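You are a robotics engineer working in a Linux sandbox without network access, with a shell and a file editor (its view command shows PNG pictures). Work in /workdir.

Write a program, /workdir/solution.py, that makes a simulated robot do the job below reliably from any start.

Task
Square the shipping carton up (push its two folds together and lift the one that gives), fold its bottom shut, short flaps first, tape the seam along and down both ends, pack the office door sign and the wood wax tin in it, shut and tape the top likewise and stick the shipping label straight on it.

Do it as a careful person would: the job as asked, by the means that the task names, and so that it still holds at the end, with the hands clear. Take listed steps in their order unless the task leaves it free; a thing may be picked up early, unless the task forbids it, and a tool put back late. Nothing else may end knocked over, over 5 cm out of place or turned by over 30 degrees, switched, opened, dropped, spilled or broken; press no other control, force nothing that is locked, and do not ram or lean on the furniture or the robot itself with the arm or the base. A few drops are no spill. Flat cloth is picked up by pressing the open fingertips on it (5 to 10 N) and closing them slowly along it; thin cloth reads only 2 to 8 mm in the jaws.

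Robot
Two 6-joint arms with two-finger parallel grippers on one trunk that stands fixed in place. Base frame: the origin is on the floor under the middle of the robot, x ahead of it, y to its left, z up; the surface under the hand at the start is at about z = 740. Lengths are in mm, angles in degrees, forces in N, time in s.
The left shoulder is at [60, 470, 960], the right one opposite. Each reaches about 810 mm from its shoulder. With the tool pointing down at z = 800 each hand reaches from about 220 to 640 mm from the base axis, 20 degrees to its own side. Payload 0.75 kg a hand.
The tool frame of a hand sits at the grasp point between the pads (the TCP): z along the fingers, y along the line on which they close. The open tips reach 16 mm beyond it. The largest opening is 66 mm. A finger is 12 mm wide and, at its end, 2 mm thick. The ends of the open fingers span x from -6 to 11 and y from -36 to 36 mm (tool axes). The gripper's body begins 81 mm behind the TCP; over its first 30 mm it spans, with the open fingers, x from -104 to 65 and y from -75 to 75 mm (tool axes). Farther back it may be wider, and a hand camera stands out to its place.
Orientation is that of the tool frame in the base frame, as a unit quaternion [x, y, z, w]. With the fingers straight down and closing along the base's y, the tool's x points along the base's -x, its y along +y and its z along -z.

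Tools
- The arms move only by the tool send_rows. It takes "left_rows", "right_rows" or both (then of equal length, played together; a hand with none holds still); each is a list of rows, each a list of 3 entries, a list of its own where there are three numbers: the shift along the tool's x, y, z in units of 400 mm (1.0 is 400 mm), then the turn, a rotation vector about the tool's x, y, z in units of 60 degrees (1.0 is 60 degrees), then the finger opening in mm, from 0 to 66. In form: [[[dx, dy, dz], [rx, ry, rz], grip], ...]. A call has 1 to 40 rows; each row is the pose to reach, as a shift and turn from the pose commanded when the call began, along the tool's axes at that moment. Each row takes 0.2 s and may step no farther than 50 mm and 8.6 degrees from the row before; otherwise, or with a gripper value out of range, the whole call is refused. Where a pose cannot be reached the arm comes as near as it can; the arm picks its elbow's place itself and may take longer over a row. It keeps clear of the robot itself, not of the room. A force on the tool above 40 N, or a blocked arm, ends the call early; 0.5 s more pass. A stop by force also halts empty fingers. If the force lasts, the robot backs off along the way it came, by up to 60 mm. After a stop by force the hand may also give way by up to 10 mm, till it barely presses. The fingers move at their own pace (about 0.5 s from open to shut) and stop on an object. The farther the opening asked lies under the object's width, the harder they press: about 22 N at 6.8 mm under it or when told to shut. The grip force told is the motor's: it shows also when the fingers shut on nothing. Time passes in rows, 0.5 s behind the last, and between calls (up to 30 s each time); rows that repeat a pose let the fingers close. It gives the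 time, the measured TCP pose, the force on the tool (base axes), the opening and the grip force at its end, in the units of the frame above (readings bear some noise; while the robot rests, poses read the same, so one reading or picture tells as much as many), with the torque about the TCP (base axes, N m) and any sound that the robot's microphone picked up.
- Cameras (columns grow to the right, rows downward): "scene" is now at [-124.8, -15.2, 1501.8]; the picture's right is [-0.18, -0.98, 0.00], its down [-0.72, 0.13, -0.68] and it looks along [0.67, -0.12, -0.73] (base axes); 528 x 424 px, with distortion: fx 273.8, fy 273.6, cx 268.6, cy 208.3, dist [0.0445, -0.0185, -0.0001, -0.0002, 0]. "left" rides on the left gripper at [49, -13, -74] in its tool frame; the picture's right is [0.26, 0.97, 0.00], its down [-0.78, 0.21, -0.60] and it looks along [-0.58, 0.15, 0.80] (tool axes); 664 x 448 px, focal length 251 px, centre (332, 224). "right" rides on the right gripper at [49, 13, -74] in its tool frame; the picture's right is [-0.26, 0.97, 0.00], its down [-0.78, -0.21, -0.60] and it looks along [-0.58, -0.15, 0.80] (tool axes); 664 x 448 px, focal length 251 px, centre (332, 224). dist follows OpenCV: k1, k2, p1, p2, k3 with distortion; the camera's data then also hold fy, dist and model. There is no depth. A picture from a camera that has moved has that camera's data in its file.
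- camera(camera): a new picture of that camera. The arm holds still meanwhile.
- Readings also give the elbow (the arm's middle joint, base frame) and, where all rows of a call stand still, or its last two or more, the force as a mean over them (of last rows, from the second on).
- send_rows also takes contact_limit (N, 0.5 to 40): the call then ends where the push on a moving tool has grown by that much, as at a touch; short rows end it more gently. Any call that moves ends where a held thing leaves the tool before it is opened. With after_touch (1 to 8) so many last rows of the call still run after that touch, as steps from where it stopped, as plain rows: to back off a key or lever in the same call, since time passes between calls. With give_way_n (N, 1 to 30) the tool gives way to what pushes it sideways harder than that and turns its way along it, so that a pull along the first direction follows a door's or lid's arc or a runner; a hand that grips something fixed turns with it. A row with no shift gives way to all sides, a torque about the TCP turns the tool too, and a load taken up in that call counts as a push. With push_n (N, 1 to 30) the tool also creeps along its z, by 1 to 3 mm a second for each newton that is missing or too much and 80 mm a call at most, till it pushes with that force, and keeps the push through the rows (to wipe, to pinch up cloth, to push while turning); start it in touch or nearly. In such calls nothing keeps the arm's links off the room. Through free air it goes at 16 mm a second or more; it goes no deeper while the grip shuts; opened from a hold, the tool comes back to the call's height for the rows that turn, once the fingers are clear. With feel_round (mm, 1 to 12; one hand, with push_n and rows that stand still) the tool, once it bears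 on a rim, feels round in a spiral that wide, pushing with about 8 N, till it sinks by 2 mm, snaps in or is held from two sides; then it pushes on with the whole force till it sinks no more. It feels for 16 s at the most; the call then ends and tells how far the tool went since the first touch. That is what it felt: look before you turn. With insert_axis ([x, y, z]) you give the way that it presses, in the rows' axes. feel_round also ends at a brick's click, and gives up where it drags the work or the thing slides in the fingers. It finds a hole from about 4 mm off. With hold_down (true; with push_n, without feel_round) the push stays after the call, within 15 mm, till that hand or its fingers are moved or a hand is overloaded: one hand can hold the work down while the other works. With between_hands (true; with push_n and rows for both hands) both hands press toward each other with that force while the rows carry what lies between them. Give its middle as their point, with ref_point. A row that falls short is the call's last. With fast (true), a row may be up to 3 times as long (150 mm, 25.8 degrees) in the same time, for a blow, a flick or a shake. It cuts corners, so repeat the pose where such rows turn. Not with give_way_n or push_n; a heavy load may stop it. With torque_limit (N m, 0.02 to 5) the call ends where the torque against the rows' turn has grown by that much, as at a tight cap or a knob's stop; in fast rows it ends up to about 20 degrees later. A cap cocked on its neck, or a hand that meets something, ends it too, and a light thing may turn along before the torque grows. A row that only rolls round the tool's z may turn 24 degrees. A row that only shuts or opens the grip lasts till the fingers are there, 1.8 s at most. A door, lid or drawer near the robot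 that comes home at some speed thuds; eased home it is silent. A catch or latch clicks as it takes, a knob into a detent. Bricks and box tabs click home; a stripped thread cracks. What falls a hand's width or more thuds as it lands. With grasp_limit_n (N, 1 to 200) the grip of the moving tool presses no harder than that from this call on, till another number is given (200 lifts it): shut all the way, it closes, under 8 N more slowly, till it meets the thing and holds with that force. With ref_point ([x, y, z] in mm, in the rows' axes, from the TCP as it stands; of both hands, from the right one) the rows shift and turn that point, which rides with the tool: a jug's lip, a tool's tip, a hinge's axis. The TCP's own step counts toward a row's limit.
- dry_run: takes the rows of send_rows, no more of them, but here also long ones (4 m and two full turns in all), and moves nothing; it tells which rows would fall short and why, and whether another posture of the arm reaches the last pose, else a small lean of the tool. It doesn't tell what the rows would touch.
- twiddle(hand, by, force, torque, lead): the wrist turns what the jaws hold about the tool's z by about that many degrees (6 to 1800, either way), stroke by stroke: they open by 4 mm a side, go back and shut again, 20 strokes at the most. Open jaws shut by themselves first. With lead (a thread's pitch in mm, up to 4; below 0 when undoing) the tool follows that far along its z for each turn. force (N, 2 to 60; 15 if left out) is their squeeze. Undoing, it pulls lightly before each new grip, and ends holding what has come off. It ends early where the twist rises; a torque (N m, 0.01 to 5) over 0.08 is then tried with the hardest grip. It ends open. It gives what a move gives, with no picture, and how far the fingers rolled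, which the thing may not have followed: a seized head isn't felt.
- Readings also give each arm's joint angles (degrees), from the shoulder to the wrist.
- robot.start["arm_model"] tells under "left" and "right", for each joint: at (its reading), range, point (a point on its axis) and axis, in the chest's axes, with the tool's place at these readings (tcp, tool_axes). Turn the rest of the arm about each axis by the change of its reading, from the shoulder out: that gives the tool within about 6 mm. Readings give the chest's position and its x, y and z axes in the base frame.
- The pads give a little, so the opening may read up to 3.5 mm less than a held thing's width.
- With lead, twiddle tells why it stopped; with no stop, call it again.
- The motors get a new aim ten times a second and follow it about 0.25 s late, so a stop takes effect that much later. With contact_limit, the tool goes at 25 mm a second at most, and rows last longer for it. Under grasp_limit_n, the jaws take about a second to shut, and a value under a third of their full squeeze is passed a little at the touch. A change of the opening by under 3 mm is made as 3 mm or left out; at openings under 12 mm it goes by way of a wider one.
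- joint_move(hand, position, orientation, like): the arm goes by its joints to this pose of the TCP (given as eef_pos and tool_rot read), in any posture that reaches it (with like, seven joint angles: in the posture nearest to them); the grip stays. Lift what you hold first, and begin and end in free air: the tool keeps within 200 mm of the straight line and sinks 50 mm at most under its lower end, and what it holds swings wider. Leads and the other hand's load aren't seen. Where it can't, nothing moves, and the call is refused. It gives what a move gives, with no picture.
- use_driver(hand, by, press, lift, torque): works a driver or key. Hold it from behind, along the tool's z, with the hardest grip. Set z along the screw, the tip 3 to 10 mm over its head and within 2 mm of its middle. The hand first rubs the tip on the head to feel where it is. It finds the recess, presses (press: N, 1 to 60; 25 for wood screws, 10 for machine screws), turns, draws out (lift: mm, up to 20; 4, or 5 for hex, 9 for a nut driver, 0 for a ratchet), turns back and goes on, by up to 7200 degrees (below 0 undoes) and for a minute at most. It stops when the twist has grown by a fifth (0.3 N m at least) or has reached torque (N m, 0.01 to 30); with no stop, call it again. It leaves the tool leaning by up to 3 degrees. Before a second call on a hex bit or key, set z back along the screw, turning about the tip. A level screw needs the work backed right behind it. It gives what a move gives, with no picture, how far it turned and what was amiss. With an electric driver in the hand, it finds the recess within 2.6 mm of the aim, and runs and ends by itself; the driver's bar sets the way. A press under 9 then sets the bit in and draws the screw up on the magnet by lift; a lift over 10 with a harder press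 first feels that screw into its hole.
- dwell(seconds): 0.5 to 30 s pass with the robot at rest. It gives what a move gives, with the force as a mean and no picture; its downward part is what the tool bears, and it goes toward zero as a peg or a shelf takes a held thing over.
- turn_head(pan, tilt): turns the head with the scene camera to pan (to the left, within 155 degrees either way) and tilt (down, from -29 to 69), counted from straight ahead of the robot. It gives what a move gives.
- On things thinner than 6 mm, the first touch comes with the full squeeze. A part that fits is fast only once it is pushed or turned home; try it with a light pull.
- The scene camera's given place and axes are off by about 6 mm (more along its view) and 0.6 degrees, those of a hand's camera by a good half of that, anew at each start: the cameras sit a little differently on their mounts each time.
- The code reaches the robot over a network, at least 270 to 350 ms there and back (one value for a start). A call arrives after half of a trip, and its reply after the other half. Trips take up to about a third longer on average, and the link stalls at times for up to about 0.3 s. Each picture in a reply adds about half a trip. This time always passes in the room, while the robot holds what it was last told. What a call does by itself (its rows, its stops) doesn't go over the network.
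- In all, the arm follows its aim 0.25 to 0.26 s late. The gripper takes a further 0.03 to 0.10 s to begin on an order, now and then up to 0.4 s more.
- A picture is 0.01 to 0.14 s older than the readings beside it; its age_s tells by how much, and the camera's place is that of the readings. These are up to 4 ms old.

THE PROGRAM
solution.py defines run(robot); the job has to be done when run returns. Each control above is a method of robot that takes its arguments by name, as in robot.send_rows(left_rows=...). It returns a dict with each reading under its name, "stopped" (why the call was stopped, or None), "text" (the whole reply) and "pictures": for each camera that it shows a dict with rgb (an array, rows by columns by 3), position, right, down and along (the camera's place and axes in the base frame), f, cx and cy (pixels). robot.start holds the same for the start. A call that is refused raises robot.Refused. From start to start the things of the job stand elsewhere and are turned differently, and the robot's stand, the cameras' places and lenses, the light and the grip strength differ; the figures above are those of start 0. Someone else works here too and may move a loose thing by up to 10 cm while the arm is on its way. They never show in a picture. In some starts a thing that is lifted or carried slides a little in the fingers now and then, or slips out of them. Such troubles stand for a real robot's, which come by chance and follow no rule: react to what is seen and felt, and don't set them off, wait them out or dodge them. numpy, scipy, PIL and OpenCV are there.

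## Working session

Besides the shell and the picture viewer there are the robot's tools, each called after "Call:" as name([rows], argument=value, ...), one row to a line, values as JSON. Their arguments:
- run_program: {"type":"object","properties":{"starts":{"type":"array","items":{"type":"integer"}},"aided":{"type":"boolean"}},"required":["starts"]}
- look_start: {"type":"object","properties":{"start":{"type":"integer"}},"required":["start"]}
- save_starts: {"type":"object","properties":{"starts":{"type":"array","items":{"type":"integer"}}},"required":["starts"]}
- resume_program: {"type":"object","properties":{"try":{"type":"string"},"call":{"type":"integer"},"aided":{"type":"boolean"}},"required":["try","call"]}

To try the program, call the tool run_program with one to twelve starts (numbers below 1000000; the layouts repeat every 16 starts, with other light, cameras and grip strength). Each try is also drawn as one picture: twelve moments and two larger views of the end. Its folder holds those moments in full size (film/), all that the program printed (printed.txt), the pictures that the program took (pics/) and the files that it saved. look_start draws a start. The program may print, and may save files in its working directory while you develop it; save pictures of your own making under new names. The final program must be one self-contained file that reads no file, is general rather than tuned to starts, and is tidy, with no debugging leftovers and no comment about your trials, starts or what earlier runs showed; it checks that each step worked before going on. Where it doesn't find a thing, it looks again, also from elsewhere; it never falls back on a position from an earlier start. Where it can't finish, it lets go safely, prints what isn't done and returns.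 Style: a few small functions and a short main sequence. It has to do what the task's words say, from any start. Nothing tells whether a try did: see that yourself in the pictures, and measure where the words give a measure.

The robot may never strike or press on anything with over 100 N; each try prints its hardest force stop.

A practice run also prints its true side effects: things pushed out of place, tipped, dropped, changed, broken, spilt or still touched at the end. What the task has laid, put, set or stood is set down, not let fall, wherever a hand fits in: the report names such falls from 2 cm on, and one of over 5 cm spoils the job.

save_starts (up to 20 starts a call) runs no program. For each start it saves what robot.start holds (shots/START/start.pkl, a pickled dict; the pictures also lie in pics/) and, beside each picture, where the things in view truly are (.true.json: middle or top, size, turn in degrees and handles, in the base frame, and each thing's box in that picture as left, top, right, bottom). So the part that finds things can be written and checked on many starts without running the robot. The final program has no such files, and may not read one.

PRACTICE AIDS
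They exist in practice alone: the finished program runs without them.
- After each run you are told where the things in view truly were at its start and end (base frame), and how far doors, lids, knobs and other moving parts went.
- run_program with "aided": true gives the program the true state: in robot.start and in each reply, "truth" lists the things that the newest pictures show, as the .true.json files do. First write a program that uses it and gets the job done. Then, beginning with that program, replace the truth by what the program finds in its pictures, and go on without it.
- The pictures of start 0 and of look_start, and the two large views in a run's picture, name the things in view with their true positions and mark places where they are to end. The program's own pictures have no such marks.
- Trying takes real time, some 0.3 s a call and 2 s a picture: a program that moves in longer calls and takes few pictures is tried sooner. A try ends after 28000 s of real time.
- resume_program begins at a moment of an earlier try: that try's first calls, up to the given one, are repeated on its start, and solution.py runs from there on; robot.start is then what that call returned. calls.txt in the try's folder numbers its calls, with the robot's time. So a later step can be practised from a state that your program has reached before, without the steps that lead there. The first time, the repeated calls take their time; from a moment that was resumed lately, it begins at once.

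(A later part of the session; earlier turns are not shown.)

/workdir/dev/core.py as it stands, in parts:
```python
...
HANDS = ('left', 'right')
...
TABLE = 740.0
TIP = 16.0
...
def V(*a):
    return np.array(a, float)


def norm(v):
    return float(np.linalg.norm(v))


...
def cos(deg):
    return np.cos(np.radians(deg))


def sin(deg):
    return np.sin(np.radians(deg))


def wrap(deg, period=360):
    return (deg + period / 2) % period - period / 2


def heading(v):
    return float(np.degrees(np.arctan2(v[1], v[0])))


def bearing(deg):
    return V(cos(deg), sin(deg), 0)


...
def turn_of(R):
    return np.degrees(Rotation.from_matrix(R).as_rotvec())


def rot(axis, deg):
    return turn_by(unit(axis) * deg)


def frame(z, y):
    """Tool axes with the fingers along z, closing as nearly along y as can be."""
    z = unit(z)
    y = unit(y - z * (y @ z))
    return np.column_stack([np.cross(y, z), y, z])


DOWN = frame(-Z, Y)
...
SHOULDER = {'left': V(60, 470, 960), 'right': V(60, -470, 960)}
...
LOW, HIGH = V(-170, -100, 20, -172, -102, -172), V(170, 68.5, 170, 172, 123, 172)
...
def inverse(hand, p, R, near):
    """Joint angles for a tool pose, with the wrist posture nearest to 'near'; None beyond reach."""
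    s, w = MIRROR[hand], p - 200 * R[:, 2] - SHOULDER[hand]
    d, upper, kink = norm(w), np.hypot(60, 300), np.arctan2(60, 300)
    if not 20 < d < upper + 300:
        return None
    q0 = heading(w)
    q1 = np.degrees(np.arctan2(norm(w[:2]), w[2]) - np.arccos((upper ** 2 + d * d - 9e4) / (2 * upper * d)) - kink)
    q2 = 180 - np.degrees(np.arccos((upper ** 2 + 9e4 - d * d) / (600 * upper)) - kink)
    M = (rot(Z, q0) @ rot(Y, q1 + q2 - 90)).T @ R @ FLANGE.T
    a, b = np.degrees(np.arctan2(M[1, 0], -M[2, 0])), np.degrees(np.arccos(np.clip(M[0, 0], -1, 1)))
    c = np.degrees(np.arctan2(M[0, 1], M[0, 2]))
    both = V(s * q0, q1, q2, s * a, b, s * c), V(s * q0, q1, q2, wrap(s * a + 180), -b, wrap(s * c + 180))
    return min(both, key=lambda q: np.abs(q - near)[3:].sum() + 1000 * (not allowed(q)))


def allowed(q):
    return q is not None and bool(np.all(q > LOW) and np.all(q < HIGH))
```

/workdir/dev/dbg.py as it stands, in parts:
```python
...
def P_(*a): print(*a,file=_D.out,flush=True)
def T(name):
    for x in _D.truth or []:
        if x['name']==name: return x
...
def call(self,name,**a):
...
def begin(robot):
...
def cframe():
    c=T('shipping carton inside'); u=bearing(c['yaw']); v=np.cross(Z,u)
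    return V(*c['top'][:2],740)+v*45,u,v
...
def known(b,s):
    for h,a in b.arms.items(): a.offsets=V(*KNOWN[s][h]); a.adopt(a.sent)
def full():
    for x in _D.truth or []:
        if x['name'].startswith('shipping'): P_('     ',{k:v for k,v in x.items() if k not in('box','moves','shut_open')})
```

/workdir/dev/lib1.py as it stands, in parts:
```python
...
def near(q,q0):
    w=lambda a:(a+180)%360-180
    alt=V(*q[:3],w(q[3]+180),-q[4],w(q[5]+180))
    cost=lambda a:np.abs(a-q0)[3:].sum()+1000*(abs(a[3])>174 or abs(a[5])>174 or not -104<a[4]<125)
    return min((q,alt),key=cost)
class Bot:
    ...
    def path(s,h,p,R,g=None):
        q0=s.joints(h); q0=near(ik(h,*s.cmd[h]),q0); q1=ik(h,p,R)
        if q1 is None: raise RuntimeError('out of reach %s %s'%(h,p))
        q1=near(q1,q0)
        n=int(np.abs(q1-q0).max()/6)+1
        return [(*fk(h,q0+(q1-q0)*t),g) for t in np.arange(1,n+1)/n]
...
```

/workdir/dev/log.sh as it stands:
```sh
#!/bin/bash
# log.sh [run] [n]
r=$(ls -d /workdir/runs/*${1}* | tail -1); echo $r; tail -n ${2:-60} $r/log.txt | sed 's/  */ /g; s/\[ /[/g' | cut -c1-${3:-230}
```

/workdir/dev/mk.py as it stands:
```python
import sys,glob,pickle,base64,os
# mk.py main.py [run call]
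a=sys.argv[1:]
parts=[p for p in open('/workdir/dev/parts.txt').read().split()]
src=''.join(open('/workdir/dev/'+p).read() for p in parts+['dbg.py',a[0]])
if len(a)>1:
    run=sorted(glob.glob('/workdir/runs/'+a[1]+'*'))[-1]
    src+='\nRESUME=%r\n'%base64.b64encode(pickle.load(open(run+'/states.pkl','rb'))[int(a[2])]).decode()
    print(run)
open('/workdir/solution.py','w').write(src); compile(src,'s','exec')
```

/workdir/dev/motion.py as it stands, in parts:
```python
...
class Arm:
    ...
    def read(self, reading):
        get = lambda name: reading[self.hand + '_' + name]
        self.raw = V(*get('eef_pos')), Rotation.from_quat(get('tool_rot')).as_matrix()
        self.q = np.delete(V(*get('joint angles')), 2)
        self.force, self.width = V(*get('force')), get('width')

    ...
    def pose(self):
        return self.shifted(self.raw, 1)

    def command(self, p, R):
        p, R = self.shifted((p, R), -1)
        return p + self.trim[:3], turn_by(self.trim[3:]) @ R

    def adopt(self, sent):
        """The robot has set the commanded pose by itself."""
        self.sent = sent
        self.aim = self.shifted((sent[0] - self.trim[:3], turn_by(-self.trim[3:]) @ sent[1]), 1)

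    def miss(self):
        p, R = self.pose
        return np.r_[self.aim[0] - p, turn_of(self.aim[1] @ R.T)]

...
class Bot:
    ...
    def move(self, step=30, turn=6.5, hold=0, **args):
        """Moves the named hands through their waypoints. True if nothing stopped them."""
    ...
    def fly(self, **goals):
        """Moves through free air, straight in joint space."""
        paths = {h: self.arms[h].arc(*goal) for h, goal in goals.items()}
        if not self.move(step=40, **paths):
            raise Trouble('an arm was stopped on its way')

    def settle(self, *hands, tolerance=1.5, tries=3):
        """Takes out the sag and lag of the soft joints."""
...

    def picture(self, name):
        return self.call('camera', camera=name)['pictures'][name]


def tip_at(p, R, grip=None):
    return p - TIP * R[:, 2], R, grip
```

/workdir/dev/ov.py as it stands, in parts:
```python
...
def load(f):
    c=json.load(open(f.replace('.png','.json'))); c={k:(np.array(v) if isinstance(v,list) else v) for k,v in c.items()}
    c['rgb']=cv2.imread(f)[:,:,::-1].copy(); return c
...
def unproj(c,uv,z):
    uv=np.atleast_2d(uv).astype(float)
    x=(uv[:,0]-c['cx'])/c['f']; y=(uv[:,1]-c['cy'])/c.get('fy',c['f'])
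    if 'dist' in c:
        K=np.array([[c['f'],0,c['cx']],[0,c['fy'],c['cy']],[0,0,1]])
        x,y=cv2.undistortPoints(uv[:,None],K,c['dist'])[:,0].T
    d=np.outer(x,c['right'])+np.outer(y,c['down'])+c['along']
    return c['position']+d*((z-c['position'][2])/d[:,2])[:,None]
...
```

View /tmp/m.png

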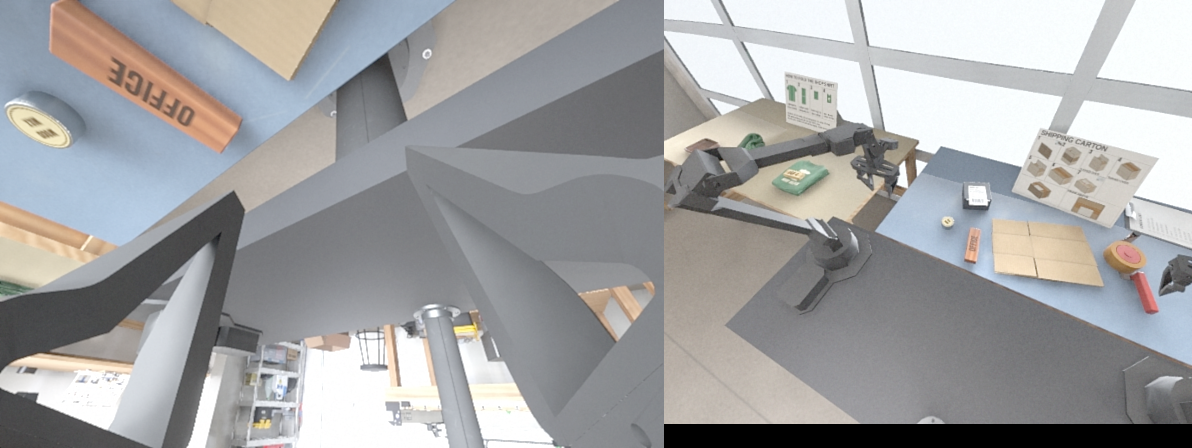

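```bash
cd /workdir; python3 - <<'E'
import pickle,sys,numpy as np
sys.path.insert(0,'dev'); from ov import *
ps=pickle.load(open('runs/021_start9/pics.pkl','rb'))
c={p[0]:{k:(np.array(v) if isinstance(v,list) else v) for k,v in p[2].items()} for p in ps}
np.set_printoptions(precision=0,suppress=True)
for z in (780,800,820,840,860,880):
    print(z,'scene',unproj(c[21],[(215,237),(400,308)],z)[:,:2].ravel(),'top',unproj(c[16],[(245,252),(660,50)],z)[:,:2].ravel(),'bot',unproj(c[16],[(245,205),(625,0)],z)[:,:2].ravel())
print(unproj(c[21],[(212,228),(275,148)],740))
E
```

```text
780 scene [ 190.  418.  219. -251.] top [ 123.  168.  110. -314.] bot [ 194.   80.  168. -286.]
800 scene [ 181.  407.  209. -244.] top [ 141.  140.  129. -298.] bot [ 206.   60.  182. -272.]
820 scene [ 172.  396.  199. -236.] top [ 159.  112.  149. -282.] bot [ 217.   40.  196. -259.]
840 scene [ 163.  386.  189. -228.] top [ 177.   84.  168. -266.] bot [ 229.   20.  210. -245.]
860 scene [ 154.  375.  179. -220.] top [ 196.   56.  187. -250.] bot [ 241.    0.  224. -232.]
880 scene [ 145.  364.  170. -212.] top [ 214.   28.  207. -234.] bot [ 253.  -20.  238. -219.]
[[241. 477. 740.]
 [891. 470. 740.]]
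```

```bash
cd /workdir; python3 - <<'E'
s=open('dev/core.py').read()
s+='''

def ease(hand, poses):
    """How far (degrees, or twice as many mm) the poses stay from the arm's limits and its straight wrist."""
    least, last = 99.0, None
    for p, R, *_ in poses:
        q = inverse(hand, p, R, V(0, 0, 0, 0, 200, 0))
        spare = (602 - norm(p - 200 * R[:, 2] - SHOULDER[hand])) / 2
        if q is None:
            return min(spare, -1)
        if last is not None and np.abs(q - last).max() > 170:
            return -50
        least, last = min(least, spare, (q - LOW).min(), (HIGH - q).min(), q[4] - 8), q
    return least
'''
s=s.replace("""    both = V(s * q0, q1, q2, s * a, b, s * c), V(s * q0, q1, q2, wrap(s * a + 180), -b, wrap(s * c + 180))
    return min(both, key=lambda q: np.abs(q - near)[3:].sum() + 1000 * (not allowed(q)))
""","""    both = V(s * q0, q1, q2, s * a, b, s * c), V(s * q0, q1, q2, wrap(s * a + 180), -b, wrap(s * c + 180))
    return both[0] if near[4] > 180 else min(both, key=lambda q: np.abs(q - near)[3:].sum() + 1000 * (not allowed(q)))
""")
open('dev/core.py','w').write(s)
s=open('dev/motion.py').read()
s=s.replace('''    def picture(self, name):''','''    def touch(self, hand, goal, force=6):
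        """Moves toward the goal till something is felt. True if it was."""
        return not self.move(**{hand: goal}, contact_limit=force)

    def press(self, hand, way, force, rows=6):
        """Bears on what the hand touches with that force, and keeps the push."""
        arm = self.arms[hand]
        p, load = arm.raw[0], arm.force
        self.move(**{hand: (None,)}, hold=rows, push_n=force, insert_axis=list(arm.sent[1].T @ way))
        crept = (arm.raw[0] - p) @ way - (arm.force - load) @ way / 3.5
        arm.adopt((arm.sent[0] + way * crept, arm.sent[1]))

    def resync(self, hand):
        """In free air: makes the commanded pose a known one again."""
        arm = self.arms[hand]
        arm.trim[:] = 0
        arm.sent = arm.command(*arm.aim)
        self.call('joint_move', hand=hand, position=list(arm.sent[0]), like=list(np.insert(arm.q, 2, 0)),
                  orientation=list(Rotation.from_matrix(arm.sent[1]).as_quat()))

    def picture(self, name):''')
open('dev/motion.py','w').write(s)
E
cat > dev/job.py <<'E'


# ---------------------------------------------------------------- the carton

PLATE = 185.0
REST = {'left': (V(230, 400, 1010), DOWN), 'right': (V(230, -420, 1010), DOWN)}


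class Pose:
    """A place with level axes: u at the heading yaw, v to its left, z up."""

    def __init__(self, x, y, yaw, z=TABLE):
        self.o, self.yaw = V(x, y, z), float(yaw)
        self.u, self.v = bearing(yaw), bearing(yaw + 90)

    def __call__(self, u, v=0.0, z=0.0):
        return self.o + self.u * u + self.v * v + Z * z

    def local(self, points):
        return (np.asarray(points) - self.o) @ np.column_stack([self.u, self.v, Z])

    def outline(self, u0, u1, v0, v1):
        corners = [self(u0, v0), self(u1, v0), self(u1, v1), self(u0, v1), self(u0, v0)]
        return np.vstack([np.linspace(a, b, int(norm(b - a) / 15) + 2) for a, b in zip(corners, corners[1:])])

    def gap(self, points, u0, u1, v0, v1):
        """Distance of the nearest point from a rectangle; negative inside."""
        u, v = self.local(points).T[:2]
        du, dv = np.maximum(u0 - u, u - u1), np.maximum(v0 - v, v - v1)
        return float((np.hypot(np.maximum(du, 0), np.maximum(dv, 0)) + np.minimum(np.maximum(du, dv), 0)).min())


def opening_tools(flat):
    return rot(flat.v, -33) @ frame(-Z, -flat.u), rot(flat.v, 33) @ frame(-Z, -flat.u)


def opening_room(flat, things, edge):
    """The least clearance that opening the carton has where it lies."""
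    left, right = opening_tools(flat)
    tube = flat.outline(-245, 260, -127, 127)
    reach = min(602 - norm(flat(u, -25, z) - 216 * R[:, 2] - SHOULDER[h])
                for h, u, z, R in (('left', -128, 0, left), ('right', 284, 0, right), ('right', -20, 75, right)))
    return min(flat.gap(things, -250, 260, -127, 127), flat.gap(things, 260, 410, -100, 0), tube[:, 0].min() - PLATE,
               min(flat(-140, -35)[0], flat(290, -35)[0]) - edge - 5, reach)


def opening_place(flat, things, edge):
    places = [Pose(x, y, yaw) for x in range(310, 520, 10) for y in range(-260, 30, 10) for yaw in range(-105, -59, 5)]
    return max(places, key=lambda p: min(opening_room(p, things, edge), 35) - norm(p(75) - flat(75)) / 40
               - abs(p.yaw - flat.yaw) / 8)


def drag(bot, flat, goal):
    """Slides the flat carton under the open fingertips."""
    def tools(hand, lean, roll):
        away = bearing(heading(flat(75) - SHOULDER[hand]))
        R = frame(-Z * cos(lean) + away * sin(lean), np.cross(Z, away) if lean else bearing(roll))
        return R, rot(Z, goal.yaw - flat.yaw) @ R

    R, end = max((tools('right', *c) for c in ((0, flat.yaw + 180), (15, 0), (30, 0))),
                 key=lambda t: min(12, ease('right', [tip_at(flat(75), t[0]), tip_at(goal(75), t[1])])))
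    bot.fly(right=tip_at(flat(75, 0, 55), R, 66))
    bot.touch('right', tip_at(flat(75, 0, -8), R))
    z = bot.right.aim[0][2] + TIP * R[2, 2] - TABLE - 2.5
    bot.move(right=[tip_at(flat(75, 0, z), R), tip_at(goal(75, 0, z), end)], step=15, turn=3, hold=2)
    bot.move(right=(bot.right.pose[0] + Z * 70,))


def square_up(bot, flat):
    """Pushes the folds together, lifts the right one and bends the tube past square, since it springs back."""
    u, left, right = flat.u, bot.left, bot.right
    RL, RR = opening_tools(flat)
    bot.fly(left=tip_at(flat(-128, -25, 90), RL, 0), right=tip_at(flat(284, -25, 90), RR, 14))
    bot.move(left=tip_at(flat(-128, -25, 24), RL), right=tip_at(flat(284, -25, 26), RR))
    bot.settle('left', 'right', tolerance=4, tries=1)
    bot.touch('left', tip_at(flat(-128, -25, -15), RL), 5)
    bot.touch('right', tip_at(flat(284, -25, -15), RR), 5)
    pl, pr = left.aim[0] - Z * 3, right.aim[0] - Z
    bot.move(left=[(pl + u * 15,), (pl + u * 32,)], right=[(pr - u * 20,), (pr - u * 58,)], step=5)
    hinge = right.pose[0] - u * 150 - Z * 3
    bot.move(right=(right.aim[0] + Z * 28,), step=3)

    def arc(angle, lead, radius=150):
        return hinge + u * (radius * cos(angle) - lead) + Z * radius * sin(angle),

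    bot.move(right=[arc(15, 25), arc(20, 20), arc(25, 16)], step=6)
    leaning = rot(flat.v, -12) @ RL
    bot.move(left=tip_at(pl + u * 22 + RL[:, 2] * TIP + Z * 3, leaning), right=[arc(a, 14) for a in (35, 45, 55, 65)], step=8)
    bot.move(right=[arc(75, 8, 149), arc(82, 8, 148), arc(89, 8, 147)], step=6)
    sent = right.sent
    bot.move(right=(None,), hold=6, push_n=12, insert_axis=list(sent[1].T @ -Z))
    p = left.aim[0]
    bot.move(left=[(p - u * 20 + Z * 6,), (p - u * 70 + Z * 60,), (p - u * 200 + Z * 220,)], step=12)
    for a in (120, 150):
        bot.move(right=[arc(k, 8, 147) for k in range(a - 27, a + 1, 3)], step=8)
    for a in (125, 100, 85):
        bot.move(right=[arc(k, 4, 149) for k in range(a + 20, a - 1, -5)], step=8)
    bot.move(right=[arc(80, 0, 165), arc(80, 0, 240)], step=10)
    bot.resync('right')


def clamp(centre, axes, gap, lean, roll, flips):
    """Both hands' poses with the open fingertips before the carton's end walls."""
    poses = {}
    for hand, side, flip in zip(HANDS, (-1, 1), flips):
        u = axes[:, 0] * side
        out = rot(axes[:, 0], roll) @ axes[:, 2]
        R = frame(-u * cos(lean) - out * sin(lean), np.cross(out, u) * flip)
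        poses[hand] = tip_at(centre + u * (116 + gap), R, 66)
    return poses


def tumble(bot, start, goal, way):
    """Takes the carton between both hands and turns it a quarter round its length."""
    top = TABLE + 165

    def stations(lean, roll, flips):
        def at(t, z, gap):
            yaw = start.yaw + (goal.yaw - start.yaw) * t
            centre = (start.o + (goal.o - start.o) * t) * V(1, 1, 0) + Z * z
            return clamp(centre, rot(Z, yaw) @ rot(X, way * 90 * t), gap, lean, roll, flips)
        steps = [at(0, start.o[2] + 130, 45), at(0, start.o[2], 25), at(0, start.o[2], -12), at(0, top, -12)]
        steps += [at(t, top, -12) for t in np.linspace(0, 1, 9)[1:]]
        steps += [at(1, goal.o[2] + 10, -12), at(1, goal.o[2], 30), at(1, goal.o[2] + 140, 60)]
        return {h: [s[h] for s in steps] for h in HANDS}

    paths = {}
    for h in HANDS:
        options = [stations(lean, -way * roll, (flip, flip))[h] for lean in (35, 45) for roll in (45, 55, 35, 65, 25) for flip in (1, -1)]
        scores = [ease(h, p) for p in options]
        P_(h, np.round(scores))
        paths[h] = options[int(np.argmax(np.minimum(scores, 15)))]
    part = lambda a, b: {h: p[a:b] for h, p in paths.items()}
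    bot.fly(**{h: p[0] for h, p in paths.items()})
    bot.move(**part(1, 2))
    bot.settle(*HANDS, tolerance=3, tries=2)
    bot.move(**part(2, 3), step=8)
    held = np.mean([bot.arms[h].pose[0][2] - paths[h][2][0][2] for h in HANDS])
    bot.move(**part(3, 4), step=15)
    bot.move(**part(4, 8), step=20, turn=5)
    bot.picture('scene')
    bot.move(**part(8, 13), step=20, turn=5)
    down = {h: (a.aim[0] - Z * (10 - a.miss()[2] - held),) for h, a in bot.arms.items()}
    bot.move(**down, step=4)
    bot.move(**{h: (down[h][0] + (p[13][0] - p[12][0]) * V(1, 1, 0),) for h, p in paths.items()}, step=8)
    bot.move(**part(14, 15))
E
echo "core.py motion.py job.py" > dev/parts.txt
cat >> dev/dbg.py <<'E'
def tpose(name):
    x=T(name); return Pose(*x['centre'][:2],x['yaw'])
def tflat():
    o,u,v=cframe(); return Pose(o[0],o[1],heading(u))
E
cat > dev/m1.py <<'E'
def shift(b,name,goal,size):
    p=tpose(name); R=min((frame(-Z,p.v*s) for s in(1,-1)),key=lambda R:norm(turn_of(R.T@DOWN)))
    b.fly(left=(p(0,0,100),R,66)); b.move(left=(p(0,0,45),)); b.settle('left'); b.picture('left'); b.move(left=(p(0,0,21),),step=10)
    b.move(left=(None,None,0),hold=3); b.move(left=(p(0,0,90),)); b.move(left=(goal(0,0,90),DOWN)); b.move(left=(goal(0,0,35),)); b.settle('left')
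    b.move(left=(goal(0,0,22),),step=6); b.move(left=(None,None,66),hold=2); b.move(left=(goal(0,0,120),))
def run(robot):
    b=begin(robot); known(b,9); edge=235
    g=tpose('red tape gun')
    b.fly(left=(*REST['left'],66),right=(*REST['right'],66)); b.picture('scene')
    shift(b,'office door sign',Pose(330,310,0),0)
    shift(b,'wood wax tin',Pose(300,400,0),0); b.picture('scene')
    things=np.vstack([g.outline(-154,154,-62,62),tpose('label feeder').outline(-60,60,-83,60)])
    for k in range(3):
        flat=tflat(); room=opening_room(flat,things,edge); P_('flat',flat.o,flat.yaw,room)
        if room>12: break
        goal=opening_place(flat,things,edge); P_('goal',goal.o,goal.yaw,opening_room(goal,things,edge))
        drag(b,flat,goal); b.picture('scene')
    square_up(b,flat); b.picture('scene'); full()
E
python3 dev/mk.py m1.py
```

```text
(no output)
```

Call:
run_program(starts=[9], aided=true)

```text
start 9: the program ran to its end; ended at 146 s after 72 calls; force stops 2, the hardest at 41 N; side effects: none; picture: runs/022_start9/film.png
truly, at the start (base frame, mm): shipping carton middle [415.0, -100.0, 742.0], turned -73.0 degrees; office door sign middle [335.0, 72.0, 752.0], turned 10.0 degrees; shipping carton inside top [373.0, -113.0, 818.0], turned -73.0 degrees; wood wax tin middle [390.0, 204.0, 753.0], turned 66.0 degrees; shipping label middle [545.0, 128.0, 815.0], turned -69.0 degrees; shipping carton left bottom flap middle [324.0, -92.0, 748.0], turned to 0.0 degrees (shut 90.0, open 0.0); shipping carton front bottom flap middle [330.0, -126.0, 742.0], turned to 0.0 degrees (shut 90.0, open 0.0); shipping carton left wall middle [405.0, -67.0, 748.0], turned to 2.0 degrees (shut 90.0, open 0.0); shipping carton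 back bottom flap middle [374.0, -270.0, 751.0], turned to 0.0 degrees (shut 90.0, open 0.0); shipping carton back wall middle [459.0, -244.0, 751.0], turned to 178.0 degrees (shut 90.0, open 0.0); shipping carton left top flap middle [486.0, -42.0, 748.0], turned to 0.0 degrees (shut 90.0, open 0.0); shipping carton front top flap middle [500.0, -74.0, 742.0], turned to 0.0 degrees (shut 90.0, open 0.0); shipping carton back top flap middle [544.0, -218.0, 751.0], turned to 0.0 degrees (shut 90.0, open 0.0); label feeder middle [569.0, 138.0, 777.0], turned -69.0 degrees; red tape gun middle [476.0, -457.0, 769.0], turned 11.0 degrees
truly, at the end (base frame, mm): shipping carton middle [356.0, -86.0, 742.0], turned -92.0 degrees; office door sign middle [333.0, 308.0, 752.0], turned 0.0 degrees; wood wax tin middle [440.0, 142.0, 753.0], turned 62.0 degrees; shipping label middle [545.0, 128.0, 815.0], turned -69.0 degrees; shipping carton back wall middle [355.0, -112.0, 893.0], turned to 100.0 degrees (shut 90.0, open 0.0); shipping carton back top flap middle [443.0, -116.0, 897.0], turned to -5.7 degrees (shut 90.0, open 0.0); shipping carton back bottom flap middle [266.0, -108.0, 893.0], turned to 0.0 degrees (shut 90.0, open 0.0); shipping carton right wall middle [351.0, -211.0, 817.0], turned to 80.0 degrees (shut 90.0, open 0.0); shipping carton right bottom flap middle [266.0, -207.0, 817.0], turned to 0.1 degrees (shut 90.0, open 0.0); shipping carton left wall middle [360.0, 13.0, 818.0], turned to 80.0 degrees (shut 90.0, open 0.0); shipping carton left bottom flap middle [275.0, 16.0, 818.0], turned to 0.0 degrees (shut 90.0, open 0.0); shipping carton front bottom flap middle [267.0, -82.0, 742.0], turned to 0.5 degrees (shut 90.0, open 0.0); label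 feeder middle [569.0, 138.0, 777.0], turned -69.0 degrees; red tape gun middle [476.0, -457.0, 769.0], turned 11.0 degrees
truly, parts that move: shipping carton left bottom flap turns from 90 (shut) to 0 (open) degrees: 0 at the start, 0 to 0 on the way, 0 at the end; shipping carton front bottom flap turns from 90 (shut) to 0 (open) degrees: 0 at the start, 0 to 0.5 on the way, 0.5 at the end; shipping carton left wall turns from 90 (shut) to 0 (open) degrees: 2 at the start, 2 to 134.9 on the way, 80 at the end; shipping carton back bottom flap turns from 90 (shut) to 0 (open) degrees: 0 at the start, 0 to 0 on the way, 0 at the end; shipping carton back wall turns from 90 (shut) to 0 (open) degrees: 178 at the start, 45.1 to 178 on the way, 100 at the end; shipping carton left top flap turns from 90 (shut) to 0 (open) degrees: 0 at the start, 0 to 25.5 on the way, 10.4 at the end; shipping carton front top flap turns from 90 (shut) to 0 (open) degrees: 0 at the start, 0 to 0.7 on the way, 0.6 at the end; shipping carton back top flap turns from 90 (shut) to 0 (open) degrees: 0 at the start, -18 to 0 on the way, -5.7 at the end
```

```bash
cd /workdir; dev/log.sh 022 75 190 | grep -v "^ *{" ; python3 dev/show.py - - 3 .6
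```

```text
/workdir/runs/022_start9
#15 22s L[329 311 773] e[-1 1 -2][0 0 0] F[1 -1 0] w44.5 Bw=178 C[415, -100, 742] y-73 t0 lw=2
#16 24s L[328 312 773] e[-2 2 -2][0 1 0] F[0 -1 -1] w44.5 Bw=178 C[415, -100, 742] y-73 t0 lw=2
#17 25s L[331 311 767] e[1 1 5][0 0 0] F[-2 1 11] w44.5 Bw=178 C[415, -100, 742] y-73 t0 lw=2
#18 27s L[331 311 767] e[1 1 5][0 0 0] F[-2 0 1] w66.1 Bw=178 C[415, -100, 742] y-73 t0 lw=2
#19 29s L[325 316 853] e[-5 6 -7][1 1 0] F[0 0 -2] w66.1 Bw=178 C[415, -100, 742] y-73 t0 lw=2
#20 33s L[390 212 840] e[0 8 0][0 0 0] F[-3 4 -1] w66.1 Bw=178 C[415, -100, 742] y-73 t0 lw=2
#21 34s L[393 209 789] e[3 5 4][0 0 0] F[0 0 1] w66.1 Bw=178 C[415, -100, 742] y-73 t0 lw=2
#22 35s L[388 205 783] e[-2 1 -2][0 0 0] F[0 1 1] w66.1 Bw=178 C[415, -100, 742] y-73 t0 lw=2
#23 36s L[388 206 783] e[-2 2 -2][0 0 0] F[-2 3 0] w66.1 Bw=178 C[415, -100, 742] y-73 t0 lw=2
#24 37s L[390 203 785] e[0 -1 0][0 0 0] F[-3 2 1] w66.1 Bw=178 C[415, -100, 742] y-73 t0 lw=2
#25 pic left Bw=178 lw=2
#26 39s L[391 202 763] e[1 -2 2][0 0 0] F[-2 0 2] w66.1 Bw=178 lw=2
#27 41s L[391 200 762] e[1 -4 1][0 0 0] F[-1 2 2] w0.0 Bw=178 lw=2
#28 43s L[387 205 820] e[-3 1 -10][1 1 0] F[0 0 -3] w0.0 Bw=178 lw=2
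#29 46s L[301 393 828] e[1 -7 -2][0 0 0] F[3 -1 -2] w0.0 Bw=178
#30 47s L[303 392 777] e[3 -8 2][-1 0 -1] F[1 0 2] w0.0 Bw=178
#31 48s L[301 398 774] e[1 -2 -1][0 0 -1] F[0 -1 1] w0.0 Bw=178
#32 49s L[298 401 773] e[-2 1 -2][0 0 0] F[1 0 -1] w0.0 Bw=178
#33 50s L[295 402 774] e[-5 2 -1][0 1 0] F[-1 0 0] w0.0 Bw=178
#34 52s L[297 402 763] e[-3 2 1][0 1 1] F[-2 0 1] w0.0 Bw=178
#35 53s L[298 402 762] e[-2 2 0][0 0 0] F[-1 -1 0] w65.7 Bw=178
#36 55s L[293 404 854] e[-7 4 -6][1 1 1] F[0 0 -2] w65.7 Bw=178
#37 pic scene Bw=178
flat [416. -99.8 740. ] -73.0 -36.656222060930304
goal [330. 10. 740.] -90.0 13.010747628014258
#38 61s R[437 -173 814] e[-1 -1 3][0 0 0] F[-3 -3 1] w66.1 Bw=178 lw=2
#39 64s R[442 -169 768] e[4 2 0][1 0 0] F[0 0 3] w66.1 STOP row 3 (right hand): the force on the tool changed by as much as Bw=178 lw=2
#40 68s R[336 -65 768] e[6 0 2][0 -1 0] F[0 -2 1] w66.1 Bw=178 lw=2
#41 69s R[337 -67 827] e[0 -2 -11][-1 0 0] F[0 0 -2] w66.1 Bw=178 lw=2
#42 pic scene Bw=178 lw=2
flat [377. -34.2 740. ] -89.0 -30.53252605905574
goal [330. 10. 740.] -90.0 13.010747628014258
#43 72s R[383 -106 815] e[5 3 4][1 -1 -1] F[1 1 0] w66.1 Bw=178 lw=2
#44 75s R[385 -104 768] e[6 5 0][1 -1 -1] F[0 0 3] w66.1 STOP row 3 (right hand): the force on the tool changed by as much as Bw=178 lw=2
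#45 78s R[338 -62 768] e[8 3 3][1 -1 0] F[-2 -4 1] w66.1 Bw=178 lw=2
#46 79s R[339 -62 827] e[1 0 -11][0 0 0] F[0 1 -2] w66.1 Bw=178 lw=2
#47 pic scene Bw=178 lw=2
flat [374. -29.8 740. ] -91.0 -34.38376057149053
goal [330. 10. 740.] -90.0 13.010747628014258
#48 82s R[379 -100 809] e[6 5 -2][1 -1 -1] F[1 3 -1] w66.1 Bw=178 lw=2
#49 86s R[382 -97 768] e[9 7 0][2 -2 0] F[1 -1 2] w66.1 STOP row 3 (right hand): the force on the tool changed by as much as Bw=178 lw=2
#50 88s R[341 -59 768] e[11 6 2][2 -2 -1] F[-2 -4 2] w66.1 Bw=178 lw=2
#51 90s R[345 -57 827] e[4 3 -11][1 -1 0] F[0 -1 -3] w66.1 Bw=178 lw=2
#52 pic scene Bw=178 lw=2
#53 94s L[346 116 840] e[-5 8 -3][1 1 1] F[-2 2 2] w0.0 R[349 -312 834] e[5 10 -9][3 -2 0] F[4 1 -2] w14.4 Bw=178 lw=2
#54 96s L[349 112 778] e[-2 5 1][0 1 1] F[0 -1 2] w0.0 R[351 -312 774] e[7 10 -6][3 -2 -1] F[-2 0 2] w14.4 Bw=178 lw=2
#55 97s L[349 112 774] e[-3 4 -3][1 0 1] F[-2 2 1] w0.0 R[344 -318 775] e[0 4 -5][1 -1 0] F[2 1 -3] w14.4 Bw=178 lw=2
#56 99s L[349 111 747] e[-3 4 -2][1 1 0] F[-1 0 2] w0.0 STOP row 2 (left hand): the force on the tool changed by as much as w Bw=178 lw=2
#57 101s R[343 -319 758] e[-1 3 6][1 0 0] F[0 -1 2] w13.7 STOP row 2 (right hand): the force on the tool changed by as much as Bw=178 lw=2
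#58 105s L[363 102 747] e[0 1 -2][1 0 0] F[1 2 2] w0.0 R[351 -296 758] e[-8 -9 5][-2 2 1] F[0 -3 5] w13.3 STOP row 13 (right hand): the force on the tool passed its limit at 4 Bw=178 lw=2
#59 108s R[350 -294 781] e[-9 -8 1][-2 2 1] F[2 2 -4] w13.3 Bw=178 lw=2
#60 111s R[345 -284 817] e[-6 -18 -1][-3 2 0] F[0 -6 -2] w12.2 Bw=171 lw=9
#61 115s L[360 98 746] e[9 10 -1][1 0 1] F[0 3 1] w0.0 R[346 -212 890] e[-6 -17 -1][-3 2 0] F[-2 -4 -1] w12.9 Bw=115 lw=65
#62 118s R[346 -156 904] e[-8 -16 2][-3 2 1] F[-3 -4 1] w12.9 Bw=90 lw=90
#63 120s R[347 -146 902] e[-7 -6 0][-1 2 0] F[-2 -1 12] w14.4 Bw=86 lw=94
#64 127s L[347 287 960] e[-7 -1 -7][1 1 -1] F[0 -1 -3] w0.0 Bw=86 lw=94
#65 130s R[346 -77 871] e[-9 -12 -11][-3 1 1] F[-4 -4 2] w12.9 Btf=-4 Bw=52 ltf=9 lw=128
#66 132s R[348 -28 860] e[-7 -9 6][-2 1 1] F[0 -1 5] w12.5 STOP row 10 (right hand): the force on the tool passed its limit at 4 Btf=-18 Bw=45 ltf=26 lw=135
#67 135s R[343 -62 878] e[-12 -6 1][-2 2 1] F[1 3 1] w13.3 Btf=-6 Bw=57 ltf=11 lw=123
#68 138s R[345 -124 902] e[-10 -8 1][-2 2 1] F[2 3 -1] w12.9 Btf=-6 Bw=83 ltf=10 lw=97
#69 141s R[344 -164 903] e[-9 -10 0][-2 2 1] F[2 2 -2] w12.9 Btf=-6 Bw=96 ltf=10 lw=84
#70 144s R[341 -198 989] e[-12 -11 -3][-2 2 1] F[0 0 -2] w12.9 Btf=-6 Bw=100 ltf=10 lw=80
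#72 pic scene Btf=-6 Bw=100 C[356, -86, 742] y-92 t0 ltf=10 lw=80
/workdir/runs/022_start9 8
```

View /tmp/m.png

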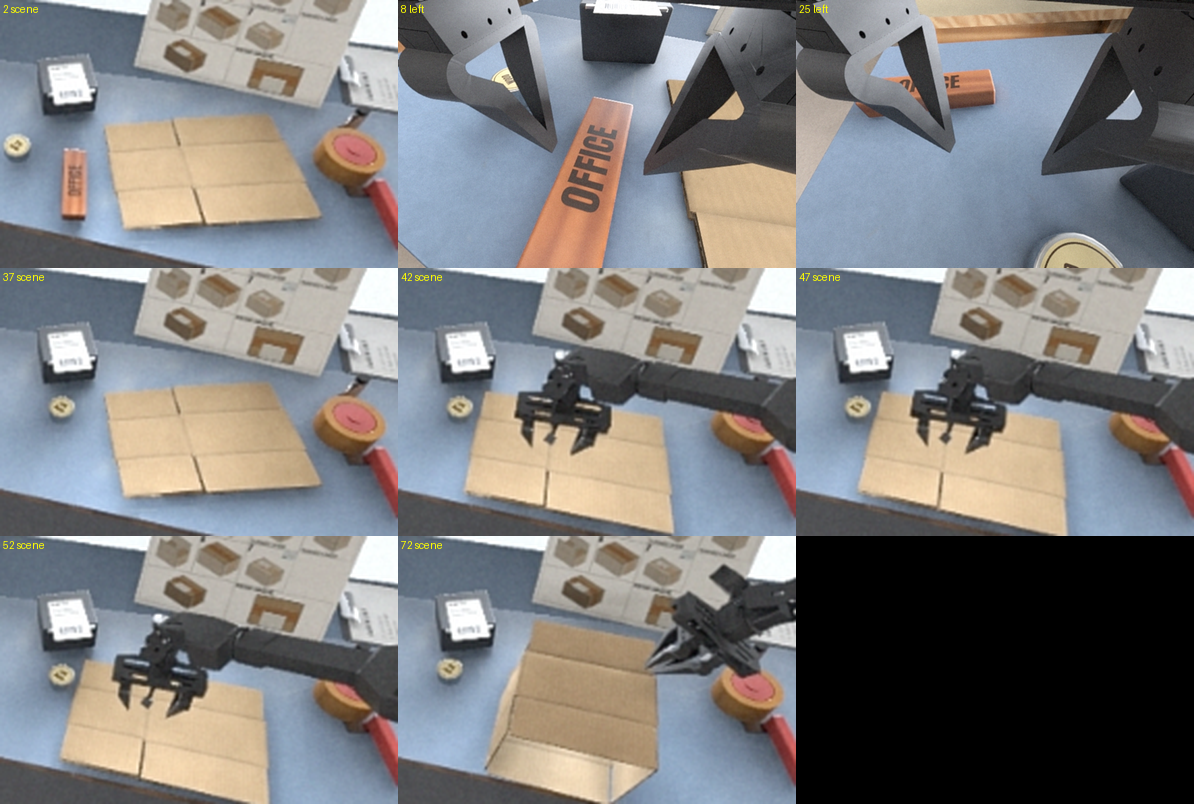

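```bash
cd /workdir; cat > dev/m2.py <<'E'
def run(robot):
    b=begin(robot)
    tumble(b,Pose(355.5,-99,-92,TABLE+77),Pose(350,-70,-45,TABLE+126.5),-1)
    b.picture('scene'); full()
E
python3 dev/mk.py m2.py 022 71; tail -3 runs/022_start9/calls.txt | cut -c1-200
```

```text
/workdir/runs/022_start9
70 144.1 s send_rows
71 145.2 s joint_move
72 145.5 s camera
```

Call:
resume_program(try="022_start9", call=71, aided=true)

```text
start 9: the program crashed; ended at 162 s after 8 calls; force stops 2, the hardest at 41 N; side effects: none; picture: runs/023_start9/film.png
truly, at the start (base frame, mm): shipping carton middle [415.0, -100.0, 742.0], turned -73.0 degrees; office door sign middle [335.0, 72.0, 752.0], turned 10.0 degrees; shipping carton inside top [373.0, -113.0, 818.0], turned -73.0 degrees; wood wax tin middle [390.0, 204.0, 753.0], turned 66.0 degrees; shipping label middle [545.0, 128.0, 815.0], turned -69.0 degrees; shipping carton left bottom flap middle [324.0, -92.0, 748.0], turned to 0.0 degrees (shut 90.0, open 0.0); shipping carton front bottom flap middle [330.0, -126.0, 742.0], turned to 0.0 degrees (shut 90.0, open 0.0); shipping carton left wall middle [405.0, -67.0, 748.0], turned to 2.0 degrees (shut 90.0, open 0.0); shipping carton back bottom flap middle [374.0, -270.0, 751.0], turned to 0.0 degrees (shut 90.0, open 0.0); shipping carton back wall middle [459.0, -244.0, 751.0], turned to 178.0 degrees (shut 90.0, open 0.0); shipping carton left top flap middle [486.0, -42.0, 748.0], turned to 0.0 degrees (shut 90.0, open 0.0); shipping carton front top flap middle [500.0, -74.0, 742.0], turned to 0.0 degrees (shut 90.0, open 0.0); shipping carton back top flap middle [544.0, -218.0, 751.0], turned to 0.0 degrees (shut 90.0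, open 0.0); label feeder middle [569.0, 138.0, 777.0], turned -69.0 degrees; red tape gun middle [476.0, -457.0, 769.0], turned 11.0 degrees
truly, at the end (base frame, mm): shipping carton middle [380.0, -24.0, 742.0], turned -82.0 degrees; office door sign middle [333.0, 308.0, 752.0], turned 0.0 degrees; shipping carton inside top [336.0, -30.0, 818.0], turned -82.0 degrees; wood wax tin middle [440.0, 142.0, 753.0], turned 62.0 degrees; shipping label middle [545.0, 128.0, 815.0], turned -69.0 degrees; shipping carton right wall middle [398.0, -155.0, 815.0], turned to 74.3 degrees (shut 90.0, open 0.0); shipping carton back bottom flap middle [297.0, -76.0, 890.0], turned to 0.1 degrees (shut 90.0, open 0.0); shipping carton back wall middle [385.0, -64.0, 890.0], turned to 105.7 degrees (shut 90.0, open 0.0); shipping carton left bottom flap middle [284.0, 56.0, 816.0], turned to 0.0 degrees (shut 90.0, open 0.0); shipping carton left wall middle [368.0, 67.0, 816.0], turned to 74.3 degrees (shut 90.0, open 0.0); shipping carton right bottom flap middle [313.0, -166.0, 815.0], turned to 0.6 degrees (shut 90.0, open 0.0); shipping carton back top flap middle [473.0, -52.0, 894.0], turned to -5.6 degrees (shut 90.0, open 0.0); shipping carton left top flap middle [452.0, 72.0, 815.0], turned to 9.0 degrees (shut 90.0, open 0.0); shipping carton front bottom flap middle [292.0, -36.0, 742.0], turned to 0.5 degrees (shut 90.0, open 0.0); shipping carton front top flap middle [468.0, -12.0, 742.0], turned to 0.0 degrees (shut 90.0, open 0.0); label feeder middle [569.0, 138.0, 777.0], turned -69.0 degrees
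truly, parts that move: shipping carton left bottom flap turns from 90 (shut) to 0 (open) degrees: 0 at the start, 0 to 0 on the way, 0 at the end; shipping carton front bottom flap turns from 90 (shut) to 0 (open) degrees: 0 at the start, 0 to 0.5 on the way, 0.5 at the end; shipping carton left wall turns from 90 (shut) to 0 (open) degrees: 2 at the start, 2 to 134.9 on the way, 74.3 at the end; shipping carton back bottom flap turns from 90 (shut) to 0 (open) degrees: 0 at the start, 0 to 0.1 on the way, 0.1 at the end; shipping carton back wall turns from 90 (shut) to 0 (open) degrees: 178 at the start, 45.1 to 178 on the way, 105.7 at the end; shipping carton left top flap turns from 90 (shut) to 0 (open) degrees: 0 at the start, 0 to 25.5 on the way, 9 at the end; shipping carton front top flap turns from 90 (shut) to 0 (open) degrees: 0 at the start, -2.7 to 0.7 on the way, 0 at the end; shipping carton back top flap turns from 90 (shut) to 0 (open) degrees: 0 at the start, -18 to 0 on the way, -5.6 at the end
Traceback (most recent call last):
  File "solution.py", line 533, in run
    tumble(b,Pose(355.5,-99,-92,TABLE+77),Pose(350,-70,-45,TABLE+126.5),-1)
    ~~~~~~^^^^^^^^^^^^^^^^^^^^^^^^^^^^^^^^^^^^^^^^^^^^^^^^^^^^^^^^^^^^^^^^^
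  File "solution.py", line 439, in tumble
    bot.move(**part(8, 13), step=20, turn=5)
    ~~~~~~~~^^^^^^^^^^^^^^^^^^^^^^^^^^^^^^^^
  File "solution.py", line 233, in move
    if not self.play({h: d[:n] for h, d in dense.items()}, args):
           ~~~~~~~~~^^^^^^^^^^^^^^^^^^^^^^^^^^^^^^^^^^^^^^^^^^^^
  File "solution.py", line 484, in play
    r=_play(self,dense,options); _mark()
  File "solution.py", line 239, in play
    sent = {h: [self.arms[h].sent] + [self.arms[h].command(p, R) for p, R, _ in d] for h, d in dense.items()}
                                      ~~~~~~~~~~~~~~~~~~~~^^^^^^
  File "solution.py", line 162, in command
    p, R = self.shifted((p, R), -1)
           ~~~~~~~~~~~~^^^^^^^^^^^^
  File "solution.py", line 154, in shifted
    raise Trouble('the %s hand cannot reach %s' % (self.hand, pose[0].round()))
<run_path>.Trouble: the right hand cannot reach [ 436. -147.  914.]
```

```bash
cd /workdir; dev/log.sh 023 75 230 | grep -v "^ *{" ; python3 dev/show.py - - 3 .6
```

```text
/workdir/runs/023_start9
left [3. -50. -50. -50. 9. -50. -50. -50. 13. -50. -50. -50. -50. -4. -1. -50. -50. -50. 5. -5.]
right [-5. -50. -4. -50. -11. -50. -12. -50. -16. -50. -11. -50. -2. -50. -19. -50. -16. -50. -6. -50.]
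#72 150s L[350 79 948] e[-7 4 -7][1 1 0] F[-1 2 1] w65.7 R[338 -269 948] e[-2 1 -5][-1 1 1] F[2 0 -1] w66.1 Btf=-6 Bw=100 C[356, -86, 742] y-92 t0 ltf=10 lw=80
#73 152s L[349 60 821] e[-8 5 -5][1 1 0] F[-1 3 1] w65.7 R[337 -255 820] e[-4 -4 -3][-1 1 0] F[-1 -1 2] w66.1 Btf=-6 Bw=100 C[356, -86, 742] y-92 t0 ltf=10 lw=80
#74 153s L[355 53 825] e[-2 -3 -1][0 0 -1] F[-2 2 0] w65.7 R[341 -251 821] e[0 0 -2][0 0 0] F[-1 -1 2] w66.1 Btf=-6 Bw=100 C[356, -86, 742] y-92 t0 ltf=10 lw=80
#75 154s L[356 52 825] e[-1 -3 0][0 0 0] F[-2 2 3] w65.7 Btf=-6 Bw=100 C[356, -86, 742] y-92 t0 ltf=10 lw=80
#76 156s L[360 22 824] e[4 4 -1][0 0 0] F[-3 4 2] w65.7 R[345 -218 822] e[3 -4 -1][0 0 0] F[-1 -2 2] w66.1 Btf=-6 Bw=120 C[365, -90, 781] y-87 t21 ftf=-3 ltf=10 lw=60
#77 158s L[359 22 899] e[4 4 -15][1 1 0] F[0 2 -2] w65.7 R[345 -216 903] e[3 -2 -8][-1 1 0] F[0 -1 -3] w66.1 Btf=-6 Bw=119 C[371, -81, 784] y-83 t22 ftf=-2 ltf=9 lw=61
#78 162s L[319 25 907] e[7 -1 -7][0 0 0] F[3 -3 -2] w65.4 R[391 -190 912] e[-2 3 -4][0 0 1] F[-3 -2 1] w66.1 Btf=-6 Bw=106 C[380, -24, 742] y-82 t0 ltf=9 lw=74
#79 pic scene Btf=-6 Bw=106 C[380, -24, 742] y-82 t0 ltf=9 lw=74
/workdir/runs/023_start9 1
```

```bash
cd /workdir; ls runs/023_start9/film; python3 - <<'E'
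import glob,cv2,numpy as np
fs=sorted(glob.glob('runs/023_start9/film/*'))
im=[cv2.imread(f) for f in fs]; print([i.shape for i in im])
E
```

```text
00_0s.png
01_13s.png
02_33s.png
03_46s.png
04_61s.png
05_75s.png
06_94s.png
07_105s.png
08_118s.png
09_135s.png
10_161s.png
11_162s.png
[(400, 640, 3), (400, 640, 3), (400, 640, 3), (400, 640, 3), (400, 640, 3), (400, 640, 3), (400, 640, 3), (400, 640, 3), (400, 640, 3), (400, 640, 3), (400, 640, 3), (400, 640, 3)]
```

View /workdir/runs/023_start9/film.png

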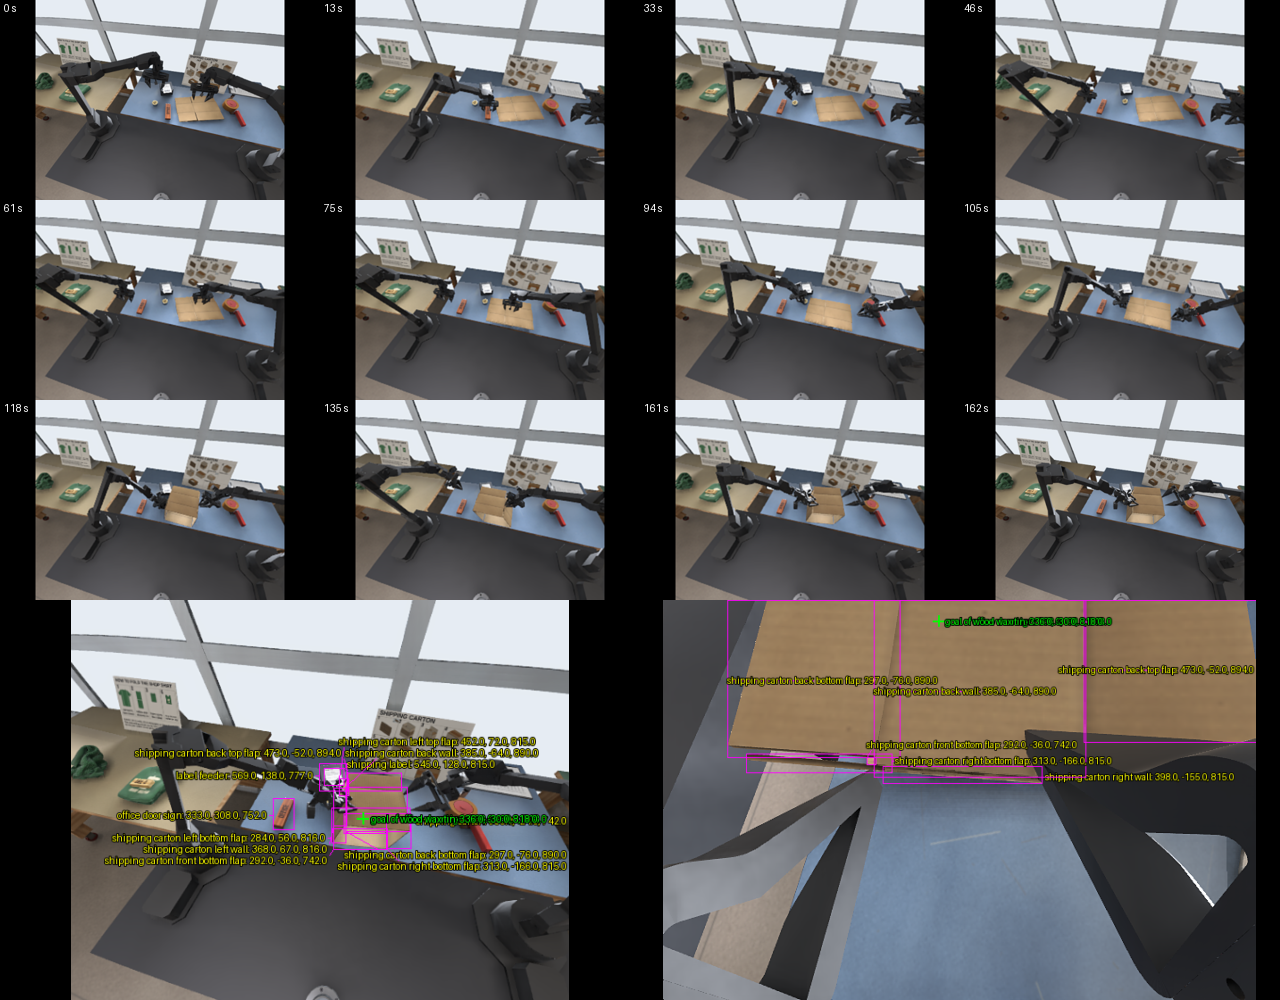

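```bash
cd /workdir; cat > dev/m2.py <<'E'
def run(robot):
    b=begin(robot); c=V(355.5,-99,817); A=rot(Z,-92)
    at=lambda gap,z=0:clamp(c+Z*z,A,gap,35,45,(1,1))
    b.fly(**at(45,130)); b.move(**at(25)); b.settle(*HANDS); b.picture('scene'); b.picture('left'); b.picture('right')
    for g in (8,2,-4,-10,-16,-24): b.move(**at(g),step=4)
    b.picture('scene'); b.picture('left'); b.picture('right'); full()
    b.move(**at(-24,30),step=6); b.move(**at(-24,80),step=10)
    b.picture('scene'); b.picture('left'); b.picture('right')
E
python3 dev/mk.py m2.py 022 71
```

```text
/workdir/runs/022_start9
```

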